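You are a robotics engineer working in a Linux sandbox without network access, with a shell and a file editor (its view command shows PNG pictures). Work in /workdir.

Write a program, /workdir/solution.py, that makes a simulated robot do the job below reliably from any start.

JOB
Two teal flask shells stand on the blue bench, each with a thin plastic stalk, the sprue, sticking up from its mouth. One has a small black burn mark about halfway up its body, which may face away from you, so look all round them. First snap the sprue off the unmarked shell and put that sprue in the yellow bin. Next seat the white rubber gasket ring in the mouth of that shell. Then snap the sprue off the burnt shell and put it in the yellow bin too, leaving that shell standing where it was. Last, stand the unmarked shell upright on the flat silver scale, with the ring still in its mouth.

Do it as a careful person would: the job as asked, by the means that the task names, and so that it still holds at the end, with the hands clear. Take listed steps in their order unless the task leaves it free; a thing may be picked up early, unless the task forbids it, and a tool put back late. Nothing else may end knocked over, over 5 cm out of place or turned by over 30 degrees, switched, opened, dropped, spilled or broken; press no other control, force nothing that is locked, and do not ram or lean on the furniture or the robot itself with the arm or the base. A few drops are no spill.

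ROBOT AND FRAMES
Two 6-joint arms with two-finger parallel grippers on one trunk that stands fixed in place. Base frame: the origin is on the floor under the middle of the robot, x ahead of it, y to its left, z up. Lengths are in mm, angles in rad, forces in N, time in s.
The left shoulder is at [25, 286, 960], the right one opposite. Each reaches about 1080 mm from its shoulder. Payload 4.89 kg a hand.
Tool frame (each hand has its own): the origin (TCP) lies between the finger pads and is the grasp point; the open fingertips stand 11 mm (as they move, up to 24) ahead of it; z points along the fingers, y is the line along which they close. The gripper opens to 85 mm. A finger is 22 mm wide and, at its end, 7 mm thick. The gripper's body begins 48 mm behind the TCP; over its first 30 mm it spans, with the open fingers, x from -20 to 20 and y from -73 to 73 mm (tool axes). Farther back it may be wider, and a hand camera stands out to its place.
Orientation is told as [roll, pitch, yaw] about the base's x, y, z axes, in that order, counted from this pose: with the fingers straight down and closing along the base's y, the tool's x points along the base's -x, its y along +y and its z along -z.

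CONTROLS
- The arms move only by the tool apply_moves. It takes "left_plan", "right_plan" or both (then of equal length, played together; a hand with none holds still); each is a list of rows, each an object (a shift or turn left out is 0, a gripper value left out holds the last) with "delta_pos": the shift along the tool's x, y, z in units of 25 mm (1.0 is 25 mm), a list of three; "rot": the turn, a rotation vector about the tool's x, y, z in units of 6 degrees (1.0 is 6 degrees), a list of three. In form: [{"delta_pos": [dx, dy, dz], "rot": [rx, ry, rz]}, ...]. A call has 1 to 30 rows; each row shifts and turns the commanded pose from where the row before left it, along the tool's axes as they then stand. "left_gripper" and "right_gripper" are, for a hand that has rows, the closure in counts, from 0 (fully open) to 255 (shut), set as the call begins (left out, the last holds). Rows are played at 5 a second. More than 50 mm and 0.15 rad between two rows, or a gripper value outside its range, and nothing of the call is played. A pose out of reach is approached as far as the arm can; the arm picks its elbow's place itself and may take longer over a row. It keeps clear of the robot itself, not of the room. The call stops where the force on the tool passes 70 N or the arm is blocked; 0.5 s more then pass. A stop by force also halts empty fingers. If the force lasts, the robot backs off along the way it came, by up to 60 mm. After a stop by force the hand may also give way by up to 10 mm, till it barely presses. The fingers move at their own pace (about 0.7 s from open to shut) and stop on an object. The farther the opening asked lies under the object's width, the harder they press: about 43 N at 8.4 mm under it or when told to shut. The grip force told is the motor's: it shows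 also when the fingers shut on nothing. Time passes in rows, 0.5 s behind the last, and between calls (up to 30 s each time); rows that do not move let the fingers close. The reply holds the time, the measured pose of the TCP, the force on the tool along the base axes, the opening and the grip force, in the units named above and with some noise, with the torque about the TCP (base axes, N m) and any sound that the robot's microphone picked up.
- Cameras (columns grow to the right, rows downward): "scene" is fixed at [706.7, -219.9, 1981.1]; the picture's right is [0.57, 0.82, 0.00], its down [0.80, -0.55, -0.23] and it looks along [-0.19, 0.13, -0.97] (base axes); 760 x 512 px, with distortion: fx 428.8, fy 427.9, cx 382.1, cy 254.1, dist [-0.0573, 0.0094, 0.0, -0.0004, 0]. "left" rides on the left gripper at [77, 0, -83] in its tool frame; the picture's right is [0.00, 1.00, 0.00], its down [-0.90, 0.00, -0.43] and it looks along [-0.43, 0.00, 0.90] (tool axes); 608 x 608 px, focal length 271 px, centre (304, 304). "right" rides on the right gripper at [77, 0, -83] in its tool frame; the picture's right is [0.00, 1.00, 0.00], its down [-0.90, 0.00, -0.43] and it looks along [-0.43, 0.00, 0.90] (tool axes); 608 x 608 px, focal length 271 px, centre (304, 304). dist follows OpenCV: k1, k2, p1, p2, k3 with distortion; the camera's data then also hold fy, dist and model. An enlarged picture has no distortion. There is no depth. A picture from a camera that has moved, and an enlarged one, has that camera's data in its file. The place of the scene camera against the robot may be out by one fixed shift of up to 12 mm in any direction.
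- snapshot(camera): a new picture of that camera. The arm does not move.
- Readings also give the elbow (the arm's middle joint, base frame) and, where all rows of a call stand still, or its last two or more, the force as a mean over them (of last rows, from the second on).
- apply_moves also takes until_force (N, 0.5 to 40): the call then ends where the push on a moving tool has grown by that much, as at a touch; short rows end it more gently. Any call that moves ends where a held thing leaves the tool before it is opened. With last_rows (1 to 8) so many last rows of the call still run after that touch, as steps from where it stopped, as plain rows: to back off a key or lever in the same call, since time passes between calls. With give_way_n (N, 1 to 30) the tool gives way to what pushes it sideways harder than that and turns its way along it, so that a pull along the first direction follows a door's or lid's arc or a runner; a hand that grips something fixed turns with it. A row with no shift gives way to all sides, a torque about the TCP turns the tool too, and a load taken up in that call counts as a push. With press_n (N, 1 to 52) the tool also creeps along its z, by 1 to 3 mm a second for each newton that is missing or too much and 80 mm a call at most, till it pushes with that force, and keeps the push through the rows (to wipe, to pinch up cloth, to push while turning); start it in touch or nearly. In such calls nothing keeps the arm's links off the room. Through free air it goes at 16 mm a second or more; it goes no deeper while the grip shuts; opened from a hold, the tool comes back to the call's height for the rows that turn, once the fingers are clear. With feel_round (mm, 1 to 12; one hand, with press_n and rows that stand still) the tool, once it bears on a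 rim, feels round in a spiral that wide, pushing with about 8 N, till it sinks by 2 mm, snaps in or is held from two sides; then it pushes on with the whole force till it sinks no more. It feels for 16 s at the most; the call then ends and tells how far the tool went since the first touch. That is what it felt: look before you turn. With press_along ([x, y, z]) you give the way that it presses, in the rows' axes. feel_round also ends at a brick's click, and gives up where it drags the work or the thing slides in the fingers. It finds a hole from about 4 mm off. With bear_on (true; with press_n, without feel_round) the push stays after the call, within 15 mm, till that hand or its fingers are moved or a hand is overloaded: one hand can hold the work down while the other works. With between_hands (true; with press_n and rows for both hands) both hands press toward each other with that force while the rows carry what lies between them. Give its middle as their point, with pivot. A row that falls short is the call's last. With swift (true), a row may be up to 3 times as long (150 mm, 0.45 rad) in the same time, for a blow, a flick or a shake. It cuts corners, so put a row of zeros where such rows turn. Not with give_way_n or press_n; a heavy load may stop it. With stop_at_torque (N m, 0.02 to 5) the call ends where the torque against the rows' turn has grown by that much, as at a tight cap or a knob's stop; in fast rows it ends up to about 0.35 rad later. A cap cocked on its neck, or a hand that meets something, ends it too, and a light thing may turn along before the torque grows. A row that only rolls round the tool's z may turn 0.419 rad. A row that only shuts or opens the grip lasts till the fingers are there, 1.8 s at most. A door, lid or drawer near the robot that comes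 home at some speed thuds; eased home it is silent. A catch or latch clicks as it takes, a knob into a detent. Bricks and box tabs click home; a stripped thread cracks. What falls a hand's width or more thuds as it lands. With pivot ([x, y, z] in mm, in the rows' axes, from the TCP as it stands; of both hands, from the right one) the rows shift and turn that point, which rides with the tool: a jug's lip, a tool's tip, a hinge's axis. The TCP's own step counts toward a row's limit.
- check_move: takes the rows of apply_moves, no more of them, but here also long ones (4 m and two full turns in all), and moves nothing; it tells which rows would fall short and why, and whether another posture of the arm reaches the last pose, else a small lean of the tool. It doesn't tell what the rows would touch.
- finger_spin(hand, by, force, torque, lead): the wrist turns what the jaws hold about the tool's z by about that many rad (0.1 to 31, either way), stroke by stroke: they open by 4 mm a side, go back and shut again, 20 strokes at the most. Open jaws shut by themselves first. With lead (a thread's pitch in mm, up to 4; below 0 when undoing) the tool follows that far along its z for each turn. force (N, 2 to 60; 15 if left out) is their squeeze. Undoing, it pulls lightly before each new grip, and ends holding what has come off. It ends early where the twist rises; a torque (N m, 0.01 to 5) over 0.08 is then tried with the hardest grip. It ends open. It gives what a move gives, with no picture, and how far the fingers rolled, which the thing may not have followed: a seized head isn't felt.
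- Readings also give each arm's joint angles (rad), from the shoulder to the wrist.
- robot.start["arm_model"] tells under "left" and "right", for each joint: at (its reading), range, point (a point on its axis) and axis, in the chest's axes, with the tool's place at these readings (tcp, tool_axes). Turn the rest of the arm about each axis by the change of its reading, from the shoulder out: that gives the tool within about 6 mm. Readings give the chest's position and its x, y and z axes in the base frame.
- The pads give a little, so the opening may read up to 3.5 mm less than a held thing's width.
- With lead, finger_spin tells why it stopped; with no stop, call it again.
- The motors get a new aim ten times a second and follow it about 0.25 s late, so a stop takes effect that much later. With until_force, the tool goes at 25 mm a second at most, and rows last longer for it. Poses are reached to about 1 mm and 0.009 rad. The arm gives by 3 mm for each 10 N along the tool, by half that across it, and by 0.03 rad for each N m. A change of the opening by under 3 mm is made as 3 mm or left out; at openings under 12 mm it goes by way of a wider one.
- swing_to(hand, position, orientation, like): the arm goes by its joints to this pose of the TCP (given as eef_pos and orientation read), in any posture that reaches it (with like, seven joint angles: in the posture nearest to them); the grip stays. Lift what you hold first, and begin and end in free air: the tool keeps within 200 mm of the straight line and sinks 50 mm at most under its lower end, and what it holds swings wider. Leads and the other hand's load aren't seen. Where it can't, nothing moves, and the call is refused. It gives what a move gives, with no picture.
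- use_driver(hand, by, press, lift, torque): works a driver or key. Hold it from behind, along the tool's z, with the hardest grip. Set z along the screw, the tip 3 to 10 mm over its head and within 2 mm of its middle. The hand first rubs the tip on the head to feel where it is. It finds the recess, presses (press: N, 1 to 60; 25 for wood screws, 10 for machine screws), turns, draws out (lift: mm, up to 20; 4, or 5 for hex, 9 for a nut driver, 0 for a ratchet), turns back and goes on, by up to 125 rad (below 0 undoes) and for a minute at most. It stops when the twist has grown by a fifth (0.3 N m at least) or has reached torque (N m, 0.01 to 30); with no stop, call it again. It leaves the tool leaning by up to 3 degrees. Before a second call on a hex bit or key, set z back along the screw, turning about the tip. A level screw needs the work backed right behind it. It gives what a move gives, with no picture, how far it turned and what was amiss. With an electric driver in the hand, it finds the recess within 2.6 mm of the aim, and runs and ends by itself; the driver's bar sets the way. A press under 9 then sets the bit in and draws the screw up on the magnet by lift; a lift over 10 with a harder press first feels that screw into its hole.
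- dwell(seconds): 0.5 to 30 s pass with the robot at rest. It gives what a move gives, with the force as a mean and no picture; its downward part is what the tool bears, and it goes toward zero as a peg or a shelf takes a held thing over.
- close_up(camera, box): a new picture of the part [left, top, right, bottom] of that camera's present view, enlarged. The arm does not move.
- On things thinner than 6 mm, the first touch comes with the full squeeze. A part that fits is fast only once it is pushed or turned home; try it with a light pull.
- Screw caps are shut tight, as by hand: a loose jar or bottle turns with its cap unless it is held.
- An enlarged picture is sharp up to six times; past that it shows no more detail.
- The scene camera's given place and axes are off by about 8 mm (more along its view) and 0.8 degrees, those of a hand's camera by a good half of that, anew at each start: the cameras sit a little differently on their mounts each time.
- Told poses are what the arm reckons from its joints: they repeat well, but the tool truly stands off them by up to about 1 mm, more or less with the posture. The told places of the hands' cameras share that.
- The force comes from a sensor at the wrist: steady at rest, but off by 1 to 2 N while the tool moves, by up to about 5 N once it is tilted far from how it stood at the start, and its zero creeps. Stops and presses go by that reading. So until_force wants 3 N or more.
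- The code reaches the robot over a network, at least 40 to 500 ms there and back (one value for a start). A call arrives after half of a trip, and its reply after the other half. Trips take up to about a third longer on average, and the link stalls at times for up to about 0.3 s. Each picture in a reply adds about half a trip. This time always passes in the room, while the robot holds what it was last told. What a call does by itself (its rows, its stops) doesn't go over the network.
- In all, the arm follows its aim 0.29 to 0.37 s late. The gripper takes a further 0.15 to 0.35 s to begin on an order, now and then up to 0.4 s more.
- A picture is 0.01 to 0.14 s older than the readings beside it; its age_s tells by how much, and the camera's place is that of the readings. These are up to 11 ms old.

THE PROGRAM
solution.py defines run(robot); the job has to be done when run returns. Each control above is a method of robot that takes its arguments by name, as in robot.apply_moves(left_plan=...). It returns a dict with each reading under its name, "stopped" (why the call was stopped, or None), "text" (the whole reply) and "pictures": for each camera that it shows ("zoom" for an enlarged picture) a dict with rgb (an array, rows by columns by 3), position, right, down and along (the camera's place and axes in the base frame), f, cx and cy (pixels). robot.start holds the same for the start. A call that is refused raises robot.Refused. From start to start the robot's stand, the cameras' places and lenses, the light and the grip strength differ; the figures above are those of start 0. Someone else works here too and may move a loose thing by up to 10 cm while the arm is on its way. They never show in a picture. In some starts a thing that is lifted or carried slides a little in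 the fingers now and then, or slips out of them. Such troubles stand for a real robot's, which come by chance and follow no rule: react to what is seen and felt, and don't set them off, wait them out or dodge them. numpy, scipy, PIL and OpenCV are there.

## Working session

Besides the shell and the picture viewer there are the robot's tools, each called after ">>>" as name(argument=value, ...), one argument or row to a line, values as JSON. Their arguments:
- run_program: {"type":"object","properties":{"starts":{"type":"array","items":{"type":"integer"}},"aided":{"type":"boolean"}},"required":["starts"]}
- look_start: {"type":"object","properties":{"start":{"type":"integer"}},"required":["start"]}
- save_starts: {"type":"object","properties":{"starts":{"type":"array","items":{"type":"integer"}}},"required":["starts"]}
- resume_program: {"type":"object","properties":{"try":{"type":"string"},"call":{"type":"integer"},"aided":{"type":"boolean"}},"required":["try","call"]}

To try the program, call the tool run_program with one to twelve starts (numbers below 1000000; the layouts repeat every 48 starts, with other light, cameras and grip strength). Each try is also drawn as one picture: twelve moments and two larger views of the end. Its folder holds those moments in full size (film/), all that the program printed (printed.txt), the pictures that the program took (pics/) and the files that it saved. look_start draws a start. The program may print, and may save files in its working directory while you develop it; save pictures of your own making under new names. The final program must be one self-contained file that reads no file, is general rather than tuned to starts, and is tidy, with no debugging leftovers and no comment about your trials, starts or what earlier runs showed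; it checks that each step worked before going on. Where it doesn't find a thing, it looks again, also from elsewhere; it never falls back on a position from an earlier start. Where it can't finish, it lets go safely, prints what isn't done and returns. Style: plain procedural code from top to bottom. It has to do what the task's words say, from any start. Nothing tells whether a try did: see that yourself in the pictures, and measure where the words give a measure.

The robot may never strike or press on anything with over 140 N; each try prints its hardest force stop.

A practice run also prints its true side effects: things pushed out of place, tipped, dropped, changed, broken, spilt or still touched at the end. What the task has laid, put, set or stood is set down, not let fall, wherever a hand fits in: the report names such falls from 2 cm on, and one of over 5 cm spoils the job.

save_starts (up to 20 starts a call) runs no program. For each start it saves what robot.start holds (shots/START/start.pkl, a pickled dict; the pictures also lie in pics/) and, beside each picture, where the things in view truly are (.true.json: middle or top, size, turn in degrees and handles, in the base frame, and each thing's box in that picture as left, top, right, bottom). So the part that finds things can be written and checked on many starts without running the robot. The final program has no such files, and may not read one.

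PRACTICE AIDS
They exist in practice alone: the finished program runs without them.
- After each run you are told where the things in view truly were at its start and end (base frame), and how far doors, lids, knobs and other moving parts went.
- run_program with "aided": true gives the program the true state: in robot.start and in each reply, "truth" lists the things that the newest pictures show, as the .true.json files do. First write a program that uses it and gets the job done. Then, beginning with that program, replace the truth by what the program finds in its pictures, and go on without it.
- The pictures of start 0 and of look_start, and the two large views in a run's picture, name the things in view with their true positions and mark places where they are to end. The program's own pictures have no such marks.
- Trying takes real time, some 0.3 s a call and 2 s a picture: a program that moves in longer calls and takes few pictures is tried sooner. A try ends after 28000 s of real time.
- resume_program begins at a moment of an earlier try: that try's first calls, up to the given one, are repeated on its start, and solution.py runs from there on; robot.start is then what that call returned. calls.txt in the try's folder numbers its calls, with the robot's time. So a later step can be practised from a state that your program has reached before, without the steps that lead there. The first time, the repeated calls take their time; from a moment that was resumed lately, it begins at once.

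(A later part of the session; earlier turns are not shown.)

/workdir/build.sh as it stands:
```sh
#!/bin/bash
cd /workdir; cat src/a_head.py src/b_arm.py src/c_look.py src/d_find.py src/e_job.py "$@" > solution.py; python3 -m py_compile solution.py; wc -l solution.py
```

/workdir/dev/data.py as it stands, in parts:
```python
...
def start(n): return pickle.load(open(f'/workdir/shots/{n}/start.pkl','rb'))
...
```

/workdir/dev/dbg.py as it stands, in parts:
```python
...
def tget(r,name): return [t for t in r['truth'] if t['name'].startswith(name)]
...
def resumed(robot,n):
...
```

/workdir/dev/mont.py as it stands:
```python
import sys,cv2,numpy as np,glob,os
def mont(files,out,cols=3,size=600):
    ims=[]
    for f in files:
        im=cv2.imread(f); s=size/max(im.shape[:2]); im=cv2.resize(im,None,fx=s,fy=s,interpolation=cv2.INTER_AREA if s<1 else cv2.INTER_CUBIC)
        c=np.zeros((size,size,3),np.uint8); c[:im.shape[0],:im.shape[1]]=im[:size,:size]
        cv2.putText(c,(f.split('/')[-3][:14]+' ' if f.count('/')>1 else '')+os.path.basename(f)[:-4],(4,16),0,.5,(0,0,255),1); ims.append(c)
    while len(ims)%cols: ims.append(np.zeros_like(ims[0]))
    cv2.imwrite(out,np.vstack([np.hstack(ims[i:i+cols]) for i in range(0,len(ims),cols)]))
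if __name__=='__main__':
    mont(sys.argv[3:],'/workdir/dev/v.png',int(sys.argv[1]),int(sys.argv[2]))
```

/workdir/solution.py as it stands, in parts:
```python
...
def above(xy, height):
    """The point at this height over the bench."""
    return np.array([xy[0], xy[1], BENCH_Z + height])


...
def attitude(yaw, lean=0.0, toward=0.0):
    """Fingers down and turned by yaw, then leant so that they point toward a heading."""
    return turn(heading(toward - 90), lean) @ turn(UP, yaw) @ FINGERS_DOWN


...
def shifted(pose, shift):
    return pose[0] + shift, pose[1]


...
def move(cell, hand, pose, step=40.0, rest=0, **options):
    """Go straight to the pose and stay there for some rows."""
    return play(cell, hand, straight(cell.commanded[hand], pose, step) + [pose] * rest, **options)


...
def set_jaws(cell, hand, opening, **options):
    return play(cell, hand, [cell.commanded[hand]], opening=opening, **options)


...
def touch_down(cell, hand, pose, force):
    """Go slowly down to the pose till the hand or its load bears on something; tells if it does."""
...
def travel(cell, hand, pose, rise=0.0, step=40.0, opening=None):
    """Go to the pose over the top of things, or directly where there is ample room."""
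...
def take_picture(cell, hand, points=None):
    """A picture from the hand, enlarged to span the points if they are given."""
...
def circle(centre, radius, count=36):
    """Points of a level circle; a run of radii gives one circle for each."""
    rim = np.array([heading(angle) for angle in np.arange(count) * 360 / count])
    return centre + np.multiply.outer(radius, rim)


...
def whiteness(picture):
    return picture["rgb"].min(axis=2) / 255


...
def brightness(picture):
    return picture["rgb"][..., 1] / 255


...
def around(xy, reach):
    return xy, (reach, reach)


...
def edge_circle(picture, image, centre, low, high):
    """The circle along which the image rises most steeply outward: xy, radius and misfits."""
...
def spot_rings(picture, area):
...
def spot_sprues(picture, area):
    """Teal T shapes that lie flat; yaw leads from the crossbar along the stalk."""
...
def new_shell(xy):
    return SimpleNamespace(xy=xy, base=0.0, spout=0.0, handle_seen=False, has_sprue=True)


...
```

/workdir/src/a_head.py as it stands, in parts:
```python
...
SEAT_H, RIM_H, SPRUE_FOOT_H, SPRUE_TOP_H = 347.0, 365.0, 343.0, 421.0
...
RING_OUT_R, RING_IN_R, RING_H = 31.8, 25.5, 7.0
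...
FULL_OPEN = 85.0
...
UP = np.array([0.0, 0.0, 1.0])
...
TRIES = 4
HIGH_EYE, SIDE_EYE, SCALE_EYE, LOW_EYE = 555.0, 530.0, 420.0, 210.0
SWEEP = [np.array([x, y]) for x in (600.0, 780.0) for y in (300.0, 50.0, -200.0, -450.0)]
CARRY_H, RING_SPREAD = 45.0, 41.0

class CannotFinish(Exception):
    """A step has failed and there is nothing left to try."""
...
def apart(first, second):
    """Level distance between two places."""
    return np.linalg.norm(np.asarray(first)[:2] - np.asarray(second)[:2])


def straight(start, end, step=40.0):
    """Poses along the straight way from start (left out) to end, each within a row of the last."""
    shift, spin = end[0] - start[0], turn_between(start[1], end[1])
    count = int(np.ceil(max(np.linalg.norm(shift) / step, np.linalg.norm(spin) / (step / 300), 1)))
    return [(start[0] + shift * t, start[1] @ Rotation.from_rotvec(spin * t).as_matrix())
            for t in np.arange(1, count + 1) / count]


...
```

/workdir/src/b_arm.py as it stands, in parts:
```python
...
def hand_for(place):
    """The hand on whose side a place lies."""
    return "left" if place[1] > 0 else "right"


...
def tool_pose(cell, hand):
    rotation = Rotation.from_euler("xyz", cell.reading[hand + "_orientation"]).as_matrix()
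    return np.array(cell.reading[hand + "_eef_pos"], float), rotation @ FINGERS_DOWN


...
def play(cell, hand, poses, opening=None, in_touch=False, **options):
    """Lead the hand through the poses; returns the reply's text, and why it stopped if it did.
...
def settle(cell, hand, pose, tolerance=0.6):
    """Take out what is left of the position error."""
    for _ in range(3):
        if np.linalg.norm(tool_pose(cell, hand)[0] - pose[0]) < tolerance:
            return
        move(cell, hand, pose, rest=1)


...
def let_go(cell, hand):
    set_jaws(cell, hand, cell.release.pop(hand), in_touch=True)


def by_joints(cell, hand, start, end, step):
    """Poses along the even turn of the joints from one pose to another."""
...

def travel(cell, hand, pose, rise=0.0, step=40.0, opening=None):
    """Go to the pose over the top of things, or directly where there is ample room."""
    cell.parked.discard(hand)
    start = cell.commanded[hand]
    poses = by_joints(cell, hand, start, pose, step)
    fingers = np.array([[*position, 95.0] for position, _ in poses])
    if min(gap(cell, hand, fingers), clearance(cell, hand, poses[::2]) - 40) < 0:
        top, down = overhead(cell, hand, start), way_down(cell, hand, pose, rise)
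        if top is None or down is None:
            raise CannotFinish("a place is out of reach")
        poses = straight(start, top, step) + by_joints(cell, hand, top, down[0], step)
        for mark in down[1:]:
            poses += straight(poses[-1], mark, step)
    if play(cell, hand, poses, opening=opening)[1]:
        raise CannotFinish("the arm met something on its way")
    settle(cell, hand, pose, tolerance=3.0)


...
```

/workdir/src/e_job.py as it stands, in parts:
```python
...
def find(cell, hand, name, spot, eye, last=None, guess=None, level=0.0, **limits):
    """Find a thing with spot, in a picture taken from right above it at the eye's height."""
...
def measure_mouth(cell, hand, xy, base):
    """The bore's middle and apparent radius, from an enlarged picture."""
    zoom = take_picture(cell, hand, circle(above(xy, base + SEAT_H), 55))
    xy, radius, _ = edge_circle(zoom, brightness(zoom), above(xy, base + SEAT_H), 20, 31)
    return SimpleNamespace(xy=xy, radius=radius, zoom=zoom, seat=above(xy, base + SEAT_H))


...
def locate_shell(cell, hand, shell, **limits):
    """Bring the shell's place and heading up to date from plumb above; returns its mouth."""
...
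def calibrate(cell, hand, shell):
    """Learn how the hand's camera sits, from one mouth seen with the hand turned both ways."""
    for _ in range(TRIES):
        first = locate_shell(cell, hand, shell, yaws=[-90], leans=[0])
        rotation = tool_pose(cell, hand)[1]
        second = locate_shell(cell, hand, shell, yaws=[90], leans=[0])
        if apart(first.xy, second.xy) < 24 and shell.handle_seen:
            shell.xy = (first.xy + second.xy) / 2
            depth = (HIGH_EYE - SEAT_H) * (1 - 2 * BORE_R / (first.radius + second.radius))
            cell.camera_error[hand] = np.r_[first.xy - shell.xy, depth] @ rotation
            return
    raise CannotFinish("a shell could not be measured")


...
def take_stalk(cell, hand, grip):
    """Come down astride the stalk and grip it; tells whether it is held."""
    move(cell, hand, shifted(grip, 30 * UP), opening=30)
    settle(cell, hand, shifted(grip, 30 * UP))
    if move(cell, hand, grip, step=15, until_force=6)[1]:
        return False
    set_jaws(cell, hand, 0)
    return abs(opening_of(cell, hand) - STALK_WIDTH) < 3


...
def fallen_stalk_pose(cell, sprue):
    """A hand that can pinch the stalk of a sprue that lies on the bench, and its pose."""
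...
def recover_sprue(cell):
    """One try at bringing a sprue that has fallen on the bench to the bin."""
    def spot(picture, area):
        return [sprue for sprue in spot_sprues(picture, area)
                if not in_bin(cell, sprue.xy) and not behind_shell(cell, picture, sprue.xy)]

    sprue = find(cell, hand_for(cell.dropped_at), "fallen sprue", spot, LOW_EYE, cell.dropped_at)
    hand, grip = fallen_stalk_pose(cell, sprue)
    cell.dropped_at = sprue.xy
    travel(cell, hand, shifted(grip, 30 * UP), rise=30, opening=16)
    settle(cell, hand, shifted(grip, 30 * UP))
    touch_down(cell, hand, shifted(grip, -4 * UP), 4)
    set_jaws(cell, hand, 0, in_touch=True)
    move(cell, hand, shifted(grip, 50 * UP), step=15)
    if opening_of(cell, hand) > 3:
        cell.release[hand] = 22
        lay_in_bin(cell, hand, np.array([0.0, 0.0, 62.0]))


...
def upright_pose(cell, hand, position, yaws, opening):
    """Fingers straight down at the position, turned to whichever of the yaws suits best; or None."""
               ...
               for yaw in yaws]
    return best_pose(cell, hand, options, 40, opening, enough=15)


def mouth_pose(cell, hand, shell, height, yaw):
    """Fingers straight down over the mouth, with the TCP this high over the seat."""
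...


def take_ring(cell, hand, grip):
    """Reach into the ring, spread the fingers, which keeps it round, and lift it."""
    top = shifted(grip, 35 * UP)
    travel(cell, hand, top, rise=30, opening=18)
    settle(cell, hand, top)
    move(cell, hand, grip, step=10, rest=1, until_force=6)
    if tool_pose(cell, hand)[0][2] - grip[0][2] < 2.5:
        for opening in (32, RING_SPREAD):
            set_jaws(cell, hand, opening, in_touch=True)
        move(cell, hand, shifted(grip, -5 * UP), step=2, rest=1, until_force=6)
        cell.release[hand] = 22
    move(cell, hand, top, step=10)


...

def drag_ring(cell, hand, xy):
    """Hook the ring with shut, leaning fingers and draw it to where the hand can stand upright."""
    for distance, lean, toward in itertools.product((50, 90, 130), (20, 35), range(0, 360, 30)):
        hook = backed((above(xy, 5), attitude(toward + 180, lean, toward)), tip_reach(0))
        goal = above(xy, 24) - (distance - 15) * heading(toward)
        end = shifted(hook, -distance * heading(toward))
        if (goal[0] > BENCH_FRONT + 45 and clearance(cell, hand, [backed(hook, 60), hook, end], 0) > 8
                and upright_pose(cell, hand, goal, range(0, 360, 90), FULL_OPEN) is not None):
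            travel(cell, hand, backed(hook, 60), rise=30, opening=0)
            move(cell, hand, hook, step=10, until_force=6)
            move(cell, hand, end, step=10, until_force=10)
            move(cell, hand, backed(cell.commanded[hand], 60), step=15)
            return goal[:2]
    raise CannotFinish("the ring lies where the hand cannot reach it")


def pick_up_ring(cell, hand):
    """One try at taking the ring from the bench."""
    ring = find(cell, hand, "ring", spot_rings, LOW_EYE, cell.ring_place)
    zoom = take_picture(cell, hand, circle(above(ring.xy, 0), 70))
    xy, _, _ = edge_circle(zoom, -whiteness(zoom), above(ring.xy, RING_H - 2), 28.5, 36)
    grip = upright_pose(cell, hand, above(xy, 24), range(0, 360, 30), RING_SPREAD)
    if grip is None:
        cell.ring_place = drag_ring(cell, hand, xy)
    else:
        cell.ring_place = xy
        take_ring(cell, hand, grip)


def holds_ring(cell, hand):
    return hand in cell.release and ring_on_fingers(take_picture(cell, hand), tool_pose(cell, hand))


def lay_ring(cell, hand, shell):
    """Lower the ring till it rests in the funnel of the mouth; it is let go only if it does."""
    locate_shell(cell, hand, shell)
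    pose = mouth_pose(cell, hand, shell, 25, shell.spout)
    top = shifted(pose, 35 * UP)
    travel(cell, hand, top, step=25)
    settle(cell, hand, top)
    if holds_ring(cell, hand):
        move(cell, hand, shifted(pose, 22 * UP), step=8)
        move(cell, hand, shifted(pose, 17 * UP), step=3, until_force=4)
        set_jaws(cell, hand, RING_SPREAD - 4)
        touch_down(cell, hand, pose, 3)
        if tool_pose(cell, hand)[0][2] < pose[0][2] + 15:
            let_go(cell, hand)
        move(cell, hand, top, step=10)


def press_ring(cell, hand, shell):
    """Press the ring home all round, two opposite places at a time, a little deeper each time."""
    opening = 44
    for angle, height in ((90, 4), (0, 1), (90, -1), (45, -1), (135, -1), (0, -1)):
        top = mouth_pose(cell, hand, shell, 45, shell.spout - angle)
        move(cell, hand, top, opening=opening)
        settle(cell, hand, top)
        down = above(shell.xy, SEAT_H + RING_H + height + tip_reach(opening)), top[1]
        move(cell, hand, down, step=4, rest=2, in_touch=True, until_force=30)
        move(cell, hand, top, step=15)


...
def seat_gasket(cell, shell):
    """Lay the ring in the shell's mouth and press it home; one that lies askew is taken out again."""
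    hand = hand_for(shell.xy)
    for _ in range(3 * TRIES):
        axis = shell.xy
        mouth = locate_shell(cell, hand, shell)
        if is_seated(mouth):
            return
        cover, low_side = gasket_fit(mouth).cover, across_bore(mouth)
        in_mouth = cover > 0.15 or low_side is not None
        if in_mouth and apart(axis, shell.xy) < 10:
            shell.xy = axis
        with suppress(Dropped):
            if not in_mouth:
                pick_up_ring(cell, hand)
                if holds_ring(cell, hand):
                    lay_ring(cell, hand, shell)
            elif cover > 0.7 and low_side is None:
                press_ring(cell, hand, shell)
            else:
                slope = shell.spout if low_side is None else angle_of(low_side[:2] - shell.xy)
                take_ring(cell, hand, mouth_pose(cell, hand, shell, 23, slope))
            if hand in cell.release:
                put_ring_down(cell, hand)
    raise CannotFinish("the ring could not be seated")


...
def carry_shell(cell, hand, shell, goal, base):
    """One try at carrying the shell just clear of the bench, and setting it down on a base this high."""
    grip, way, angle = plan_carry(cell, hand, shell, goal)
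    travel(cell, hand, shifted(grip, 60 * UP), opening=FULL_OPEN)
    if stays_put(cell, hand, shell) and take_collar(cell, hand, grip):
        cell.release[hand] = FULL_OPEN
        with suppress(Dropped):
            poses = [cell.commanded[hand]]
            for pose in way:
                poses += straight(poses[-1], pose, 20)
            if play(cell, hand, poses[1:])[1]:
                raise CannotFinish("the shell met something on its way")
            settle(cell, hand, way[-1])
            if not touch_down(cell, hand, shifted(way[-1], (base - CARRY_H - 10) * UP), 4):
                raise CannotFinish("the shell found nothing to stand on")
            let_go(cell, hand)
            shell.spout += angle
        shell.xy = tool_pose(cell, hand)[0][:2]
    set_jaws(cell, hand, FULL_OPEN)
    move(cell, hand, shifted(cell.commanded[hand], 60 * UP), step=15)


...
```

```bash
cd /workdir; sed -n 160,183p runs/030_start30/log.txt | cut -c1-170; ls runs/030_start30/pics | grep png | tail -8; sed -n 198,206p runs/030_start30/calls.txt | cut -c1-160; f=$(ls runs/030_start30/pics/*_left.png | tail -2); python3 dev/mont.py 2 600 $f
```

```text
 463.4 c197    truth gasket ring [645.0, 407.0, 1019.0] None None
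 471.1 c198    truth gasket ring [645.0, 406.0, 759.0] None None
 476.6 c200    truth gasket ring [645.0, 407.0, 724.0] None None
 480.0 c200 touch_down(left ([642.4, 406.9, 744.0],M) 5) -> False at [643.2, 407.1, 743.9]
 480.0 c201    truth gasket ring [647.0, 404.0, 723.0] None None
 481.8 c202    truth gasket ring [646.0, 409.0, 741.0] None None
 483.6 c202 put_ring_down(left) -> None
 483.6 c203    truth gasket ring [663.0, 238.0, 1165.0] None None
 488.7 c204 find(left shell 555.00 [583.9, 201.9] 347.00) -> {xy=[584.5, 201.5] yaw=0 score=0.53}
 488.7 c205 measure_mouth(left [584.5, 201.5] 0.00) -> {xy=[583.7, 201.7] radius=28.72}
 488.7 c205 spout_heading(pic [583.7, 201.7] 0.00) -> 88.50
 488.7 c205 gasket_fit({xy=[583.7, 201.7] radius=28.72}) -> {cover=0.00 xy=[581.8, 203.3] radius=29.03 misfit=2.22}
 488.7 c205 is_seated({xy=[583.7, 201.7] radius=28.72}) -> False
 488.7 c205 gasket_fit({xy=[583.7, 201.7] radius=28.72}) -> {cover=0.00 xy=[581.8, 203.3] radius=29.03 misfit=2.22}
 488.7 c205 across_bore({xy=[583.7, 201.7] radius=28.72}) -> None
 488.7 c206    truth gasket ring [721.0, 444.0, 818.0] None None
 494.8 c207    truth gasket ring [722.0, 443.0, 820.0] None None
 494.8 c207 spot_rings(pic ([642.4, 406.9],(335.25,335.25))) -> ({xy=[778.1, 460.2] yaw=0 score=0.23})
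 494.8 c208 !! ['stopped in row 4 (left hand): the force on the tool passed its limit at 70 N (the readings are from after the stop); the commanded pose is now the measur
 494.8 c208    truth gasket ring [808.0, 475.0, 821.0] None None
 497.3 c208 find RAISED CannotFinish('the arm met something on its way')
 497.3 c208 pick_up_ring RAISED CannotFinish('the arm met something on its way')
 498.5 c210    truth gasket ring [346.0, 584.0, 1266.0] None None
 504.0 c211    truth gasket ring [343.0, 583.0, 1263.0] None None
221_left.png
222_zoom.png
225_left.png
226_zoom.png
235_left.png
244_left.png
245_zoom.png
247_left.png
198 474.9 s apply_moves
199 476.6 s dwell
200 480.0 s apply_moves
201 481.8 s apply_moves
202 483.6 s apply_moves
203 488.7 s apply_moves
204 489.1 s snapshot
205 489.8 s close_up
206 494.8 s apply_moves
```

View /workdir/dev/v.png

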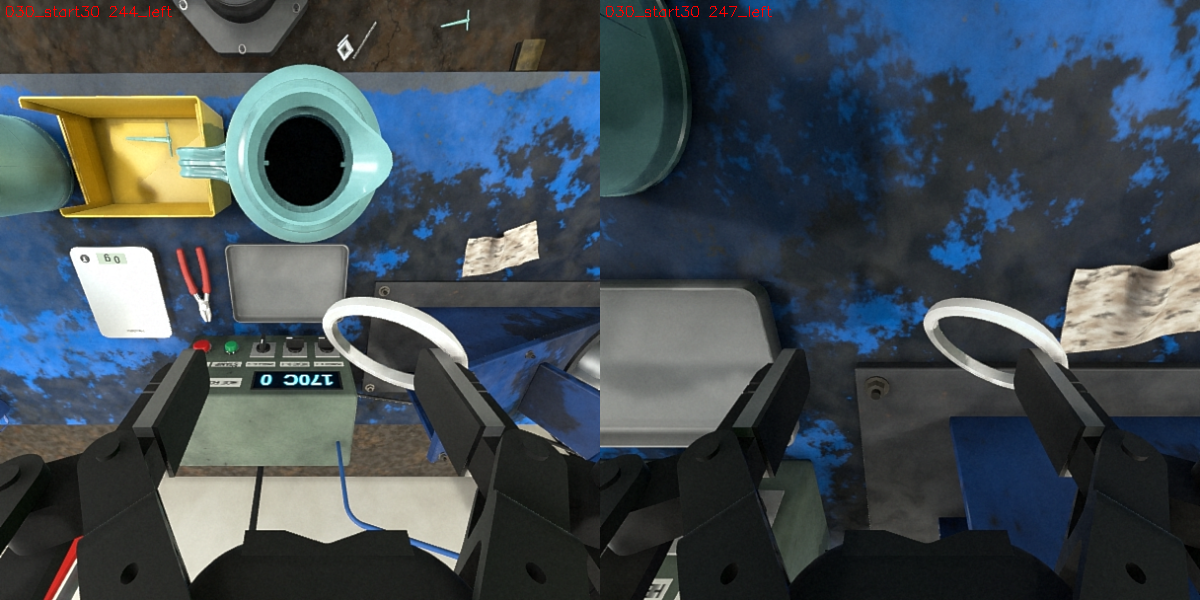

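```bash
cd /workdir; cat > dev/e19.py <<'EOF'
def run(robot):
    cell=resumed(robot,30); h='left'
    A=new_shell(np.array([586.,200.])); A.spout=90; A.has_sprue=False; cell.shells=[A]; cell.parked={'right'}
    def st(tag):
        r=robot.snapshot(camera=h); t=tget(r,'gasket r')
        print(tag,cell.reading[h+'_eef_pos'],cell.reading[h+'_gripper_width'],t and (t[0]['centre'],[c[2] for c in t[0]['corners']]))
    R=attitude(90)
    top=(above([650,400],70),R)
    travel(cell,h,top,rise=30); st('over')
    set_jaws(cell,h,22); st('22')
    touch_down(cell,h,(above([650,400],18),R),5); st('down')
    move(cell,h,top,step=10); st('up')
    set_jaws(cell,h,0); st('shut')
    touch_down(cell,h,(above([650,400],18),R),8); st('down')
    move(cell,h,top,step=10); st('up')
    touch_down(cell,h,(above([650,400],18),R),5); st('down')
    move(cell,h,shifted(cell.commanded[h],np.array([30,0,0])),step=8,in_touch=True); st('drag')
    move(cell,h,top,step=10); st('up')
EOF
cat src/{a_head,b_arm,c_look,d_find,e_job}.py dev/dbg.py dev/e19.py > solution.py
```

```text
(no output)
```

>>> resume_program(
  try="030_start30",
  call=203,
  aided=true,
)

```text
start 30: the program ran to its end; ended at 545 s after 33 calls; force stops 0; side effects: none; picture: runs/035_start30/film.png
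truly, at the start (base frame, mm): untrimmed flask shell middle [585.0, 176.0, 903.0], turned -90.0 degrees; sprue middle [585.0, 200.0, 1102.0], turned -90.0 degrees; sample bin middle [580.0, -50.0, 782.0], turned 0.0 degrees; gasket ring middle [650.0, 400.0, 723.0]; shell top [585.0, 200.0, 1067.0], turned -90.0 degrees; flask shell with a black burn mark middle [585.0, -324.0, 903.0], turned -90.0 degrees; sprue middle [585.0, -300.0, 1102.0], turned -90.0 degrees; bench scale middle [840.0, -190.0, 729.0], turned -90.0 degrees
truly, at the end (base frame, mm): untrimmed flask shell middle [586.0, 176.0, 903.0], turned -91.0 degrees; sprue middle [543.0, -67.0, 727.0], turned 178.0 degrees; sample bin middle [580.0, -50.0, 782.0], turned 0.0 degrees; gasket ring middle [666.0, 408.0, 723.0]; shell top [586.0, 200.0, 1067.0], turned -91.0 degrees; flask shell with a black burn mark middle [585.0, -324.0, 903.0], turned -90.0 degrees; sprue middle [585.0, -300.0, 1102.0], turned -90.0 degrees; bench scale middle [840.0, -190.0, 729.0], turned -90.0 degrees; white rag middle [745.0, 612.0, 724.0], its own corners [[758.0, 694.0, 728.0], [802.0, 549.0, 722.0], [718.0, 539.0, 724.0], [683.0, 662.0, 723.0]], 91% lying open; gasket tray middle [815.0, 170.0, 731.0], turned -90.0 degrees; power switch of the foil press middle [934.0, 255.0, 785.0], turned to 90.0 degrees (shut 0.0, open 90.0); heat switch of the foil press middle [934.0, 185.0, 785.0], turned to 90.0 degrees (shut 0.0, open 90.0); dwell switch of the foil press middle [934.0, 115.0, 785.0], turned to 0.0 degrees (shut 0.0, open 90.0)
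truly, parts that move: power switch of the foil press turns from 0 (shut) to 90 (open) degrees: 90 at the start, 90 to 90 on the way, 90 at the end; heat switch of the foil press turns from 0 (shut) to 90 (open) degrees: 90 at the start, 90 to 90 on the way, 90 at the end; dwell switch of the foil press turns from 0 (shut) to 90 (open) degrees: 0 at the start, 0 to 0 on the way, 0 at the end; stamp button of the foil press slides from 0 (shut) to 6 (open) mm: -0 at the start, -0 to -0 on the way, -0 at the end; heated die of the foil press slides from 0 (shut) to 56 (open) mm: -0 at the start, -0 to -0 on the way, -0 at the end
over [650.2, 400.6, 789.3] 85.2 ([614.0, 404.0, 763.0], [750.0, 753.0, 775.0, 773.0])
22 [649.7, 400.7, 789.9] 22.0 ([641.0, 407.0, 750.0], [737.0, 740.0, 762.0, 759.0])
down [650.2, 400.3, 749.1] 22.0 ([642.0, 414.0, 725.0], [725.0, 723.0, 724.0, 729.0])
up [649.7, 400.2, 789.1] 22.0 ([642.0, 406.0, 749.0], [738.0, 737.0, 760.0, 761.0])
shut [649.8, 400.2, 789.1] 0.0 ([650.0, 406.0, 748.0], [734.0, 737.0, 761.0, 759.0])
down [649.7, 400.3, 743.8] 0.0 ([651.0, 414.0, 723.0], [724.0, 724.0, 723.0, 723.0])
up [649.9, 399.3, 789.2] 0.0 ([651.0, 414.0, 723.0], [724.0, 724.0, 723.0, 723.0])
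down [649.9, 400.2, 743.8] 0.0 ([651.0, 414.0, 723.0], [724.0, 724.0, 723.0, 723.0])
drag [679.4, 399.9, 743.8] 0.0 ([666.0, 408.0, 723.0], [723.0, 724.0, 724.0, 723.0])
up [649.8, 399.4, 789.2] 0.0 ([666.0, 408.0, 723.0], [723.0, 723.0, 725.0, 724.0])
```

```bash
cd /workdir; cp -r src dev/src_ctx4; python3 - <<'EOF'
import re
def sub(f,a,b):
    s=open(f).read(); assert s.count(a)==1,(f,a,s.count(a)); open(f,'w').write(s.replace(a,b))
sub('src/a_head.py','HIGH_EYE, SIDE_EYE, SCALE_EYE, LOW_EYE = 555.0, 530.0, 420.0, 210.0','HIGH_EYE, SIDE_EYE, SCALE_EYE = 555.0, 530.0, 420.0')
sub('src/a_head.py','CARRY_H, RING_SPREAD = 45.0, 41.0','CARRY_H, HOVER = 45.0, 100.0\nRING_GRIP_H, RING_SPREAD, RING_YAWS = 23.0, 39.0, range(-90, 91, 30)')
sub('src/b_arm.py','''        poses = straight(start, top, step) + by_joints(cell, hand, top, down[0], step)
        for mark in down[1:]:
            poses += straight(poses[-1], mark, step)
    if play(cell, hand, poses, opening=opening)[1]:
        raise CannotFinish("the arm met something on its way")
''','''        if start[0][2] < top[0][2] - 1:
            go_unhindered(cell, hand, straight(start, top, step))
        poses = straight(cell.commanded[hand], top, step) + by_joints(cell, hand, top, down[0], step)
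        for mark in down[1:]:
            poses += straight(poses[-1], mark, step)
    go_unhindered(cell, hand, poses, opening)
''')
sub('src/b_arm.py','''def travel(cell''','''def go_unhindered(cell, hand, poses, opening=None):
    if play(cell, hand, poses, opening=opening)[1]:
        raise CannotFinish("the arm met something on its way")


def travel(cell''')
sub('src/e_job.py','''    xy, radius, _ = edge_circle(zoom, brightness(zoom), above(xy, base + SEAT_H), 20, 31)
''','''    xy, _, _ = edge_circle(zoom, np.minimum(brightness(zoom), 0.3), above(xy, base + SEAT_H), 16, 38)
    xy, radius, _ = edge_circle(zoom, brightness(zoom), above(xy, base + SEAT_H), 21, 30)
''')
sub('src/e_job.py','if apart(first.xy, second.xy) < 24 and shell.handle_seen:','if apart(first.xy, second.xy) < 30 and abs(first.radius - second.radius) < 0.7 and shell.handle_seen:')
s=open('src/e_job.py').read()
a=s.index('def take_ring('); b=s.index('def drag_ring(')
s=s[:a]+'''def take_ring(cell, hand, grip, spread):
    """Reach into the ring, spread the fingers, which keeps it round, and lift it."""
    top = shifted(grip, 35 * UP)
    travel(cell, hand, top, rise=30, opening=18)
    settle(cell, hand, top)
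    move(cell, hand, grip, step=10, rest=1, until_force=6)
    if tool_pose(cell, hand)[0][2] - grip[0][2] < 3:
        for opening in (32, spread):
            set_jaws(cell, hand, opening, in_touch=True)
        cell.release[hand] = 22
    move(cell, hand, top, step=10)


def put_ring_down(cell, hand):
    """Leave the ring where it was taken from; shut fingers pressed on the bench shed one that clings."""
    pose = upright_pose(cell, hand, above(cell.ring_place, RING_GRIP_H), RING_YAWS, RING_SPREAD)
    if pose is None:
        raise CannotFinish("there is no room to put the ring down")
    travel(cell, hand, shifted(pose, 35 * UP), rise=30, step=25)
    if hand in cell.release:
        touch_down(cell, hand, pose, 5)
        let_go(cell, hand)
    set_jaws(cell, hand, 0)
    touch_down(cell, hand, shifted(pose, -5 * UP), 8)
    move(cell, hand, shifted(pose, 35 * UP), step=10)


'''+s[b:]
a=s.index('def pick_up_ring('); b=s.index('def holds_ring(')
s=s[:a]+'''def pick_up_ring(cell, hand):
    """One try at taking the ring from the bench."""
    cell.ring_place = find(cell, hand, "ring", spot_rings, HIGH_EYE, cell.ring_place).xy
    grip = upright_pose(cell, hand, above(cell.ring_place, RING_GRIP_H), RING_YAWS, RING_SPREAD)
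    if grip is None:
        cell.ring_place = drag_ring(cell, hand, cell.ring_place)
        return
    travel(cell, hand, shifted(grip, HOVER * UP), rise=30)
    for ring in spot_rings(take_picture(cell, hand), around(cell.ring_place, 55))[:1]:
        zoom = take_picture(cell, hand, circle(above(ring.xy, 0), 70))
        xy, _, _ = edge_circle(zoom, -whiteness(zoom), above(ring.xy, RING_H - 2), 28.5, 36)
        if apart(xy, cell.ring_place) < 15:
            take_ring(cell, hand, (above(xy, RING_GRIP_H), grip[1]), RING_SPREAD)


'''+s[b:]
a=s.index('def lay_ring('); b=s.index('def press_ring(')
s=s[:a]+'''def lay_ring(cell, hand, shell):
    """Push the ring down the funnel of the mouth; it is let go only if it goes in."""
    locate_shell(cell, hand, shell)
    pose = mouth_pose(cell, hand, shell, RING_GRIP_H, shell.spout)
    top = shifted(pose, 37 * UP)
    travel(cell, hand, top, step=25)
    settle(cell, hand, top)
    if holds_ring(cell, hand):
        move(cell, hand, shifted(pose, 24 * UP), step=8)
        move(cell, hand, pose, step=2, until_force=10, in_touch=True)
        if tool_pose(cell, hand)[0][2] < pose[0][2] + 12:
            let_go(cell, hand)
        move(cell, hand, top, step=10)


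'''+s[b:]
s=s.replace('''    hand = hand_for(shell.xy)
    for _ in range(3 * TRIES):''','''    hand, laid = hand_for(shell.xy), False
    for _ in range(3 * TRIES):''')
s=s.replace('''                pick_up_ring(cell, hand)
                if holds_ring(cell, hand):
                    lay_ring''','''                if laid:
                    put_ring_down(cell, hand)
                pick_up_ring(cell, hand)
                if laid := holds_ring(cell, hand):
                    lay_ring''')
s=s.replace('''                take_ring(cell, hand, mouth_pose(cell, hand, shell, 23, slope))''','''                take_ring(cell, hand, mouth_pose(cell, hand, shell, RING_GRIP_H, slope), RING_SPREAD + 6)
                laid = False''')
s=s.replace("upright_pose(cell, hand, goal, range(0, 360, 90), FULL_OPEN)","upright_pose(cell, hand, goal, RING_YAWS, FULL_OPEN)").replace("goal = above(xy, 24) - (distance","goal = above(xy, RING_GRIP_H) - (distance")
a=s.index('    sprue = find(cell, hand_for(cell.dropped_at)'); b=s.index('    settle(cell, hand, shifted(grip, 30 * UP))\n    touch_down')
s=s[:a]+'''    sprue = find(cell, hand_for(cell.dropped_at), "fallen sprue", spot, HIGH_EYE, cell.dropped_at)
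    hand, grip = fallen_stalk_pose(cell, sprue)
    cell.dropped_at = sprue.xy
    travel(cell, hand, shifted(grip, HOVER * UP), rise=30, opening=FULL_OPEN)
    for near in spot_sprues(take_picture(cell, hand), around(sprue.xy, 55))[:1]:
        grip = shifted(grip, np.r_[near.xy - sprue.xy, 0])
    move(cell, hand, shifted(grip, 30 * UP), opening=16)
'''+s[b:]
s=s.replace('''            if play(cell, hand, poses[1:])[1]:
                raise CannotFinish("the shell met something on its way")
''','''            go_unhindered(cell, hand, poses[1:])
''')
open('src/e_job.py','w').write(s)
EOF
./build.sh dev/trace.py; grep -n "LOW_EYE" solution.py
```

```text
1357 solution.py
```

>>> run_program(
  starts=[30,34,35,36,37,38],
  aided=true,
)

```text
start 30: the program ran to its end; ended at 457 s after 208 calls; force stops 0; side effects: none; picture: runs/036_start30/film.png
truly, at the start (base frame, mm): untrimmed flask shell middle [585.0, 176.0, 903.0], turned -90.0 degrees; sprue middle [585.0, 200.0, 1102.0], turned -90.0 degrees; sample bin middle [580.0, -50.0, 782.0], turned 0.0 degrees; gasket ring middle [650.0, 400.0, 723.0]; shell top [585.0, 200.0, 1067.0], turned -90.0 degrees; flask shell with a black burn mark middle [585.0, -324.0, 903.0], turned -90.0 degrees; sprue middle [585.0, -300.0, 1102.0], turned -90.0 degrees; bench scale middle [840.0, -190.0, 729.0], turned -90.0 degrees
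truly, at the end (base frame, mm): untrimmed flask shell middle [838.0, -215.0, 921.0], turned -90.0 degrees; sprue middle [554.0, -72.0, 727.0], turned -174.0 degrees; sample bin middle [580.0, -50.0, 782.0], turned 0.0 degrees; gasket ring middle [838.0, -191.0, 1089.0]; shell top [838.0, -191.0, 1085.0], turned -90.0 degrees; flask shell with a black burn mark middle [585.0, -324.0, 903.0], turned -90.0 degrees; sprue middle [553.0, -37.0, 734.0], turned 166.0 degrees; bench scale middle [840.0, -190.0, 729.0], turned -90.0 degrees
truly, parts that move: power switch of the foil press turns from 0 (shut) to 90 (open) degrees: 90 at the start, 90 to 90 on the way, 90 at the end; air valve of the foil press turns from 90 (shut) to 0 (open) degrees: 0 at the start, 0 to 0 on the way, 0 at the end; stamp button of the foil press slides from 0 (shut) to 6 (open) mm: -0 at the start, -0 to -0 on the way, -0 at the end; dwell switch of the foil press turns from 0 (shut) to 90 (open) degrees: 0 at the start, 0 to 0 on the way, 0 at the end; stop button of the foil press slides from 0 (shut) to 6 (open) mm: -0 at the start, -0 to -0 on the way, -0 at the end; bench scale tare button slides from 0 (shut) to 2 (open) mm: -0 at the start, -0 to -0 on the way, -0 at the end; heat switch of the foil press turns from 0 (shut) to 90 (open) degrees: 90 at the start, 90 to 90 on the way, 90 at the end
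The job is done.
t 456.6 {}

start 34: the program ran to its end; ended at 383 s after 169 calls; force stops 0; side effects: none; picture: runs/036_start34/film.png
truly, at the start (base frame, mm): untrimmed flask shell middle [585.0, 176.0, 903.0], turned -90.0 degrees; sprue middle [585.0, 200.0, 1102.0], turned -90.0 degrees; sample bin middle [580.0, -50.0, 782.0], turned 0.0 degrees; gasket ring middle [650.0, 400.0, 723.0]; shell top [585.0, 200.0, 1067.0], turned -90.0 degrees; flask shell with a black burn mark middle [585.0, -324.0, 903.0], turned -90.0 degrees; sprue middle [585.0, -300.0, 1102.0], turned -90.0 degrees; bench scale middle [840.0, -190.0, 729.0], turned -90.0 degrees
truly, at the end (base frame, mm): untrimmed flask shell middle [588.0, 176.0, 903.0], turned -90.0 degrees; sprue middle [546.0, -67.0, 727.0], turned 176.0 degrees; sample bin middle [580.0, -50.0, 782.0], turned 0.0 degrees; gasket ring middle [566.0, 187.0, 723.0]; shell top [587.0, 200.0, 1067.0], turned -90.0 degrees; flask shell with a black burn mark middle [585.0, -324.0, 903.0], turned -90.0 degrees; sprue middle [585.0, -300.0, 1102.0], turned -90.0 degrees; bench scale middle [840.0, -190.0, 729.0], turned -90.0 degrees
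truly, parts that move: power switch of the foil press turns from 0 (shut) to 90 (open) degrees: 90 at the start, 90 to 90 on the way, 90 at the end; air valve of the foil press turns from 90 (shut) to 0 (open) degrees: 0 at the start, 0 to 0 on the way, 0 at the end; stamp button of the foil press slides from 0 (shut) to 6 (open) mm: -0 at the start, -0 to -0 on the way, -0 at the end; dwell switch of the foil press turns from 0 (shut) to 90 (open) degrees: 0 at the start, 0 to 0 on the way, 0 at the end; stop button of the foil press slides from 0 (shut) to 6 (open) mm: -0 at the start, -0 to -0 on the way, -0 at the end; bench scale tare button slides from 0 (shut) to 2 (open) mm: -0 at the start, -0 to -0 on the way, -0 at the end; heat switch of the foil press turns from 0 (shut) to 90 (open) degrees: 90 at the start, 90 to 90 on the way, 90 at the end
Stopped because the ring was not found: the ring is not seated; the burnt shell's sprue is not in the bin; the unmarked shell is not on the scale.
t 382.8 {'snap_sprue': 1, 'pick_up_ring': 2, 'put_ring_down': 1, 'carry_shell': 0, 'find_bin': 2, 'find': 12}

start 35: the program ran to its end; ended at 425 s after 215 calls; force stops 0; side effects: none; picture: runs/036_start35/film.png
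truly, at the start (base frame, mm): untrimmed flask shell middle [635.0, 176.0, 903.0], turned -90.0 degrees; sprue middle [635.0, 200.0, 1102.0], turned -90.0 degrees; sample bin middle [630.0, -50.0, 782.0], turned 0.0 degrees; gasket ring middle [700.0, 400.0, 723.0]; shell top [635.0, 200.0, 1067.0], turned -90.0 degrees; flask shell with a black burn mark middle [635.0, -324.0, 903.0], turned -90.0 degrees; sprue middle [635.0, -300.0, 1102.0], turned -90.0 degrees; bench scale middle [890.0, -190.0, 729.0], turned -90.0 degrees
truly, at the end (base frame, mm): untrimmed flask shell middle [881.0, -209.0, 921.0], turned -105.0 degrees; sprue middle [596.0, -73.0, 727.0], turned 171.0 degrees; sample bin middle [630.0, -50.0, 782.0], turned 0.0 degrees; gasket ring middle [888.0, -185.0, 1089.0]; shell top [888.0, -186.0, 1085.0], turned -105.0 degrees; flask shell with a black burn mark middle [635.0, -324.0, 903.0], turned -90.0 degrees; sprue middle [608.0, -39.0, 734.0], turned 114.0 degrees; bench scale middle [890.0, -190.0, 729.0], turned -90.0 degrees
truly, parts that move: power switch of the foil press turns from 0 (shut) to 90 (open) degrees: 90 at the start, 90 to 90 on the way, 90 at the end; air valve of the foil press turns from 90 (shut) to 0 (open) degrees: 0 at the start, 0 to 0 on the way, 0 at the end; bench scale tare button slides from 0 (shut) to 2 (open) mm: -0 at the start, -0 to -0 on the way, -0 at the end; stamp button of the foil press slides from 0 (shut) to 6 (open) mm: -0 at the start, -0 to -0 on the way, -0 at the end; dwell switch of the foil press turns from 0 (shut) to 90 (open) degrees: 0 at the start, 0 to 0 on the way, 0 at the end; stop button of the foil press slides from 0 (shut) to 6 (open) mm: -0 at the start, -0 to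 -0 on the way, -0 at the end; heat switch of the foil press turns from 0 (shut) to 90 (open) degrees: 90 at the start, 90 to 90 on the way, 90 at the end
The job is done.
t 425.3 {}

start 36: the program ran to its end; ended at 389 s after 218 calls; force stops 0; side effects: none; picture: runs/036_start36/film.png
truly, at the start (base frame, mm): untrimmed flask shell middle [635.0, 226.0, 903.0], turned -90.0 degrees; sprue middle [635.0, 250.0, 1102.0], turned -90.0 degrees; sample bin middle [630.0, 0.0, 782.0], turned 0.0 degrees; gasket ring middle [700.0, 450.0, 723.0]; shell top [635.0, 250.0, 1067.0], turned -90.0 degrees; flask shell with a black burn mark middle [635.0, -274.0, 903.0], turned -90.0 degrees; sprue middle [635.0, -250.0, 1102.0], turned -90.0 degrees; bench scale middle [890.0, -140.0, 729.0], turned -90.0 degrees
truly, at the end (base frame, mm): untrimmed flask shell middle [878.0, -158.0, 921.0], turned -120.0 degrees; sprue middle [598.0, -17.0, 727.0], turned 177.0 degrees; sample bin middle [630.0, 0.0, 782.0], turned 0.0 degrees; gasket ring middle [890.0, -137.0, 1089.0]; shell top [890.0, -137.0, 1085.0], turned -120.0 degrees; flask shell with a black burn mark middle [635.0, -274.0, 903.0], turned -90.0 degrees; sprue middle [598.0, 4.0, 734.0], turned 122.0 degrees; bench scale middle [890.0, -140.0, 729.0], turned -90.0 degrees
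truly, parts that move: power switch of the foil press turns from 0 (shut) to 90 (open) degrees: 90 at the start, 90 to 90 on the way, 90 at the end; bench scale tare button slides from 0 (shut) to 2 (open) mm: -0 at the start, -0 to -0 on the way, -0 at the end; air valve of the foil press turns from 90 (shut) to 0 (open) degrees: 0 at the start, 0 to 0 on the way, 0 at the end; stamp button of the foil press slides from 0 (shut) to 6 (open) mm: -0 at the start, -0 to -0 on the way, -0 at the end; dwell switch of the foil press turns from 0 (shut) to 90 (open) degrees: 0 at the start, 0 to 0 on the way, 0 at the end; stop button of the foil press slides from 0 (shut) to 6 (open) mm: -0 at the start, -0 to -0 on the way, -0 at the end; heat switch of the foil press turns from 0 (shut) to 90 (open) degrees: 90 at the start, 90 to 90 on the way, 90 at the end
The job is done.
t 388.5 {}

start 37: the program ran to its end; ended at 408 s after 221 calls; force stops 0; side effects: none; picture: runs/036_start37/film.png
truly, at the start (base frame, mm): untrimmed flask shell middle [635.0, 126.0, 903.0], turned -90.0 degrees; sprue middle [635.0, 150.0, 1102.0], turned -90.0 degrees; sample bin middle [630.0, -100.0, 782.0], turned 0.0 degrees; gasket ring middle [700.0, 350.0, 723.0]; shell top [635.0, 150.0, 1067.0], turned -90.0 degrees; flask shell with a black burn mark middle [635.0, -374.0, 903.0], turned -90.0 degrees; sprue middle [635.0, -350.0, 1102.0], turned -90.0 degrees; bench scale middle [890.0, -240.0, 729.0], turned -90.0 degrees
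truly, at the end (base frame, mm): untrimmed flask shell middle [881.0, -264.0, 921.0], turned -105.0 degrees; sprue middle [599.0, -117.0, 727.0], turned 175.0 degrees; sample bin middle [630.0, -100.0, 782.0], turned 0.0 degrees; gasket ring middle [887.0, -241.0, 1090.0]; shell top [887.0, -240.0, 1085.0], turned -105.0 degrees; flask shell with a black burn mark middle [635.0, -374.0, 903.0], turned -90.0 degrees; sprue middle [603.0, -70.0, 727.0], turned 89.0 degrees; bench scale middle [890.0, -240.0, 729.0], turned -90.0 degrees
truly, parts that move: power switch of the foil press turns from 0 (shut) to 90 (open) degrees: 90 at the start, 90 to 90 on the way, 90 at the end; air valve of the foil press turns from 90 (shut) to 0 (open) degrees: 0 at the start, 0 to 0 on the way, 0 at the end; bench scale tare button slides from 0 (shut) to 2 (open) mm: -0 at the start, -0 to -0 on the way, -0 at the end; stamp button of the foil press slides from 0 (shut) to 6 (open) mm: -0 at the start, -0 to -0 on the way, -0 at the end; dwell switch of the foil press turns from 0 (shut) to 90 (open) degrees: 0 at the start, 0 to 0 on the way, 0 at the end; stop button of the foil press slides from 0 (shut) to 6 (open) mm: -0 at the start, -0 to -0 on the way, -0 at the end; heat switch of the foil press turns from 0 (shut) to 90 (open) degrees: 90 at the start, 90 to 90 on the way, 90 at the end
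The job is done.
t 407.5 {}

start 38: the program ran to its end; ended at 479 s after 214 calls; force stops 0; side effects: none; picture: runs/036_start38/film.png
truly, at the start (base frame, mm): untrimmed flask shell middle [635.0, 176.0, 903.0], turned -90.0 degrees; sprue middle [635.0, 200.0, 1102.0], turned -90.0 degrees; sample bin middle [630.0, -50.0, 782.0], turned 0.0 degrees; gasket ring middle [700.0, 400.0, 723.0]; shell top [635.0, 200.0, 1067.0], turned -90.0 degrees; flask shell with a black burn mark middle [635.0, -324.0, 903.0], turned -90.0 degrees; sprue middle [635.0, -300.0, 1102.0], turned -90.0 degrees; bench scale middle [890.0, -190.0, 729.0], turned -90.0 degrees
truly, at the end (base frame, mm): untrimmed flask shell middle [889.0, -214.0, 921.0], turned -90.0 degrees; sprue middle [597.0, -67.0, 727.0], turned 174.0 degrees; sample bin middle [630.0, -50.0, 782.0], turned 0.0 degrees; gasket ring middle [889.0, -190.0, 1089.0]; shell top [889.0, -189.0, 1085.0], turned -90.0 degrees; flask shell with a black burn mark middle [635.0, -324.0, 903.0], turned -90.0 degrees; sprue middle [600.0, -37.0, 734.0], turned 108.0 degrees; bench scale middle [890.0, -190.0, 729.0], turned -90.0 degrees
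truly, parts that move: power switch of the foil press turns from 0 (shut) to 90 (open) degrees: 90 at the start, 90 to 90 on the way, 90 at the end; air valve of the foil press turns from 90 (shut) to 0 (open) degrees: 0 at the start, 0 to 0 on the way, 0 at the end; bench scale tare button slides from 0 (shut) to 2 (open) mm: -0 at the start, -0 to -0 on the way, -0 at the end; stamp button of the foil press slides from 0 (shut) to 6 (open) mm: -0 at the start, -0 to -0 on the way, -0 at the end; dwell switch of the foil press turns from 0 (shut) to 90 (open) degrees: 0 at the start, 0 to 0 on the way, 0 at the end; stop button of the foil press slides from 0 (shut) to 6 (open) mm: -0 at the start, -0 to -0 on the way, -0 at the end; heat switch of the foil press turns from 0 (shut) to 90 (open) degrees: 90 at the start, 90 to 90 on the way, 90 at the end
The job is done.
t 478.8 {}
```

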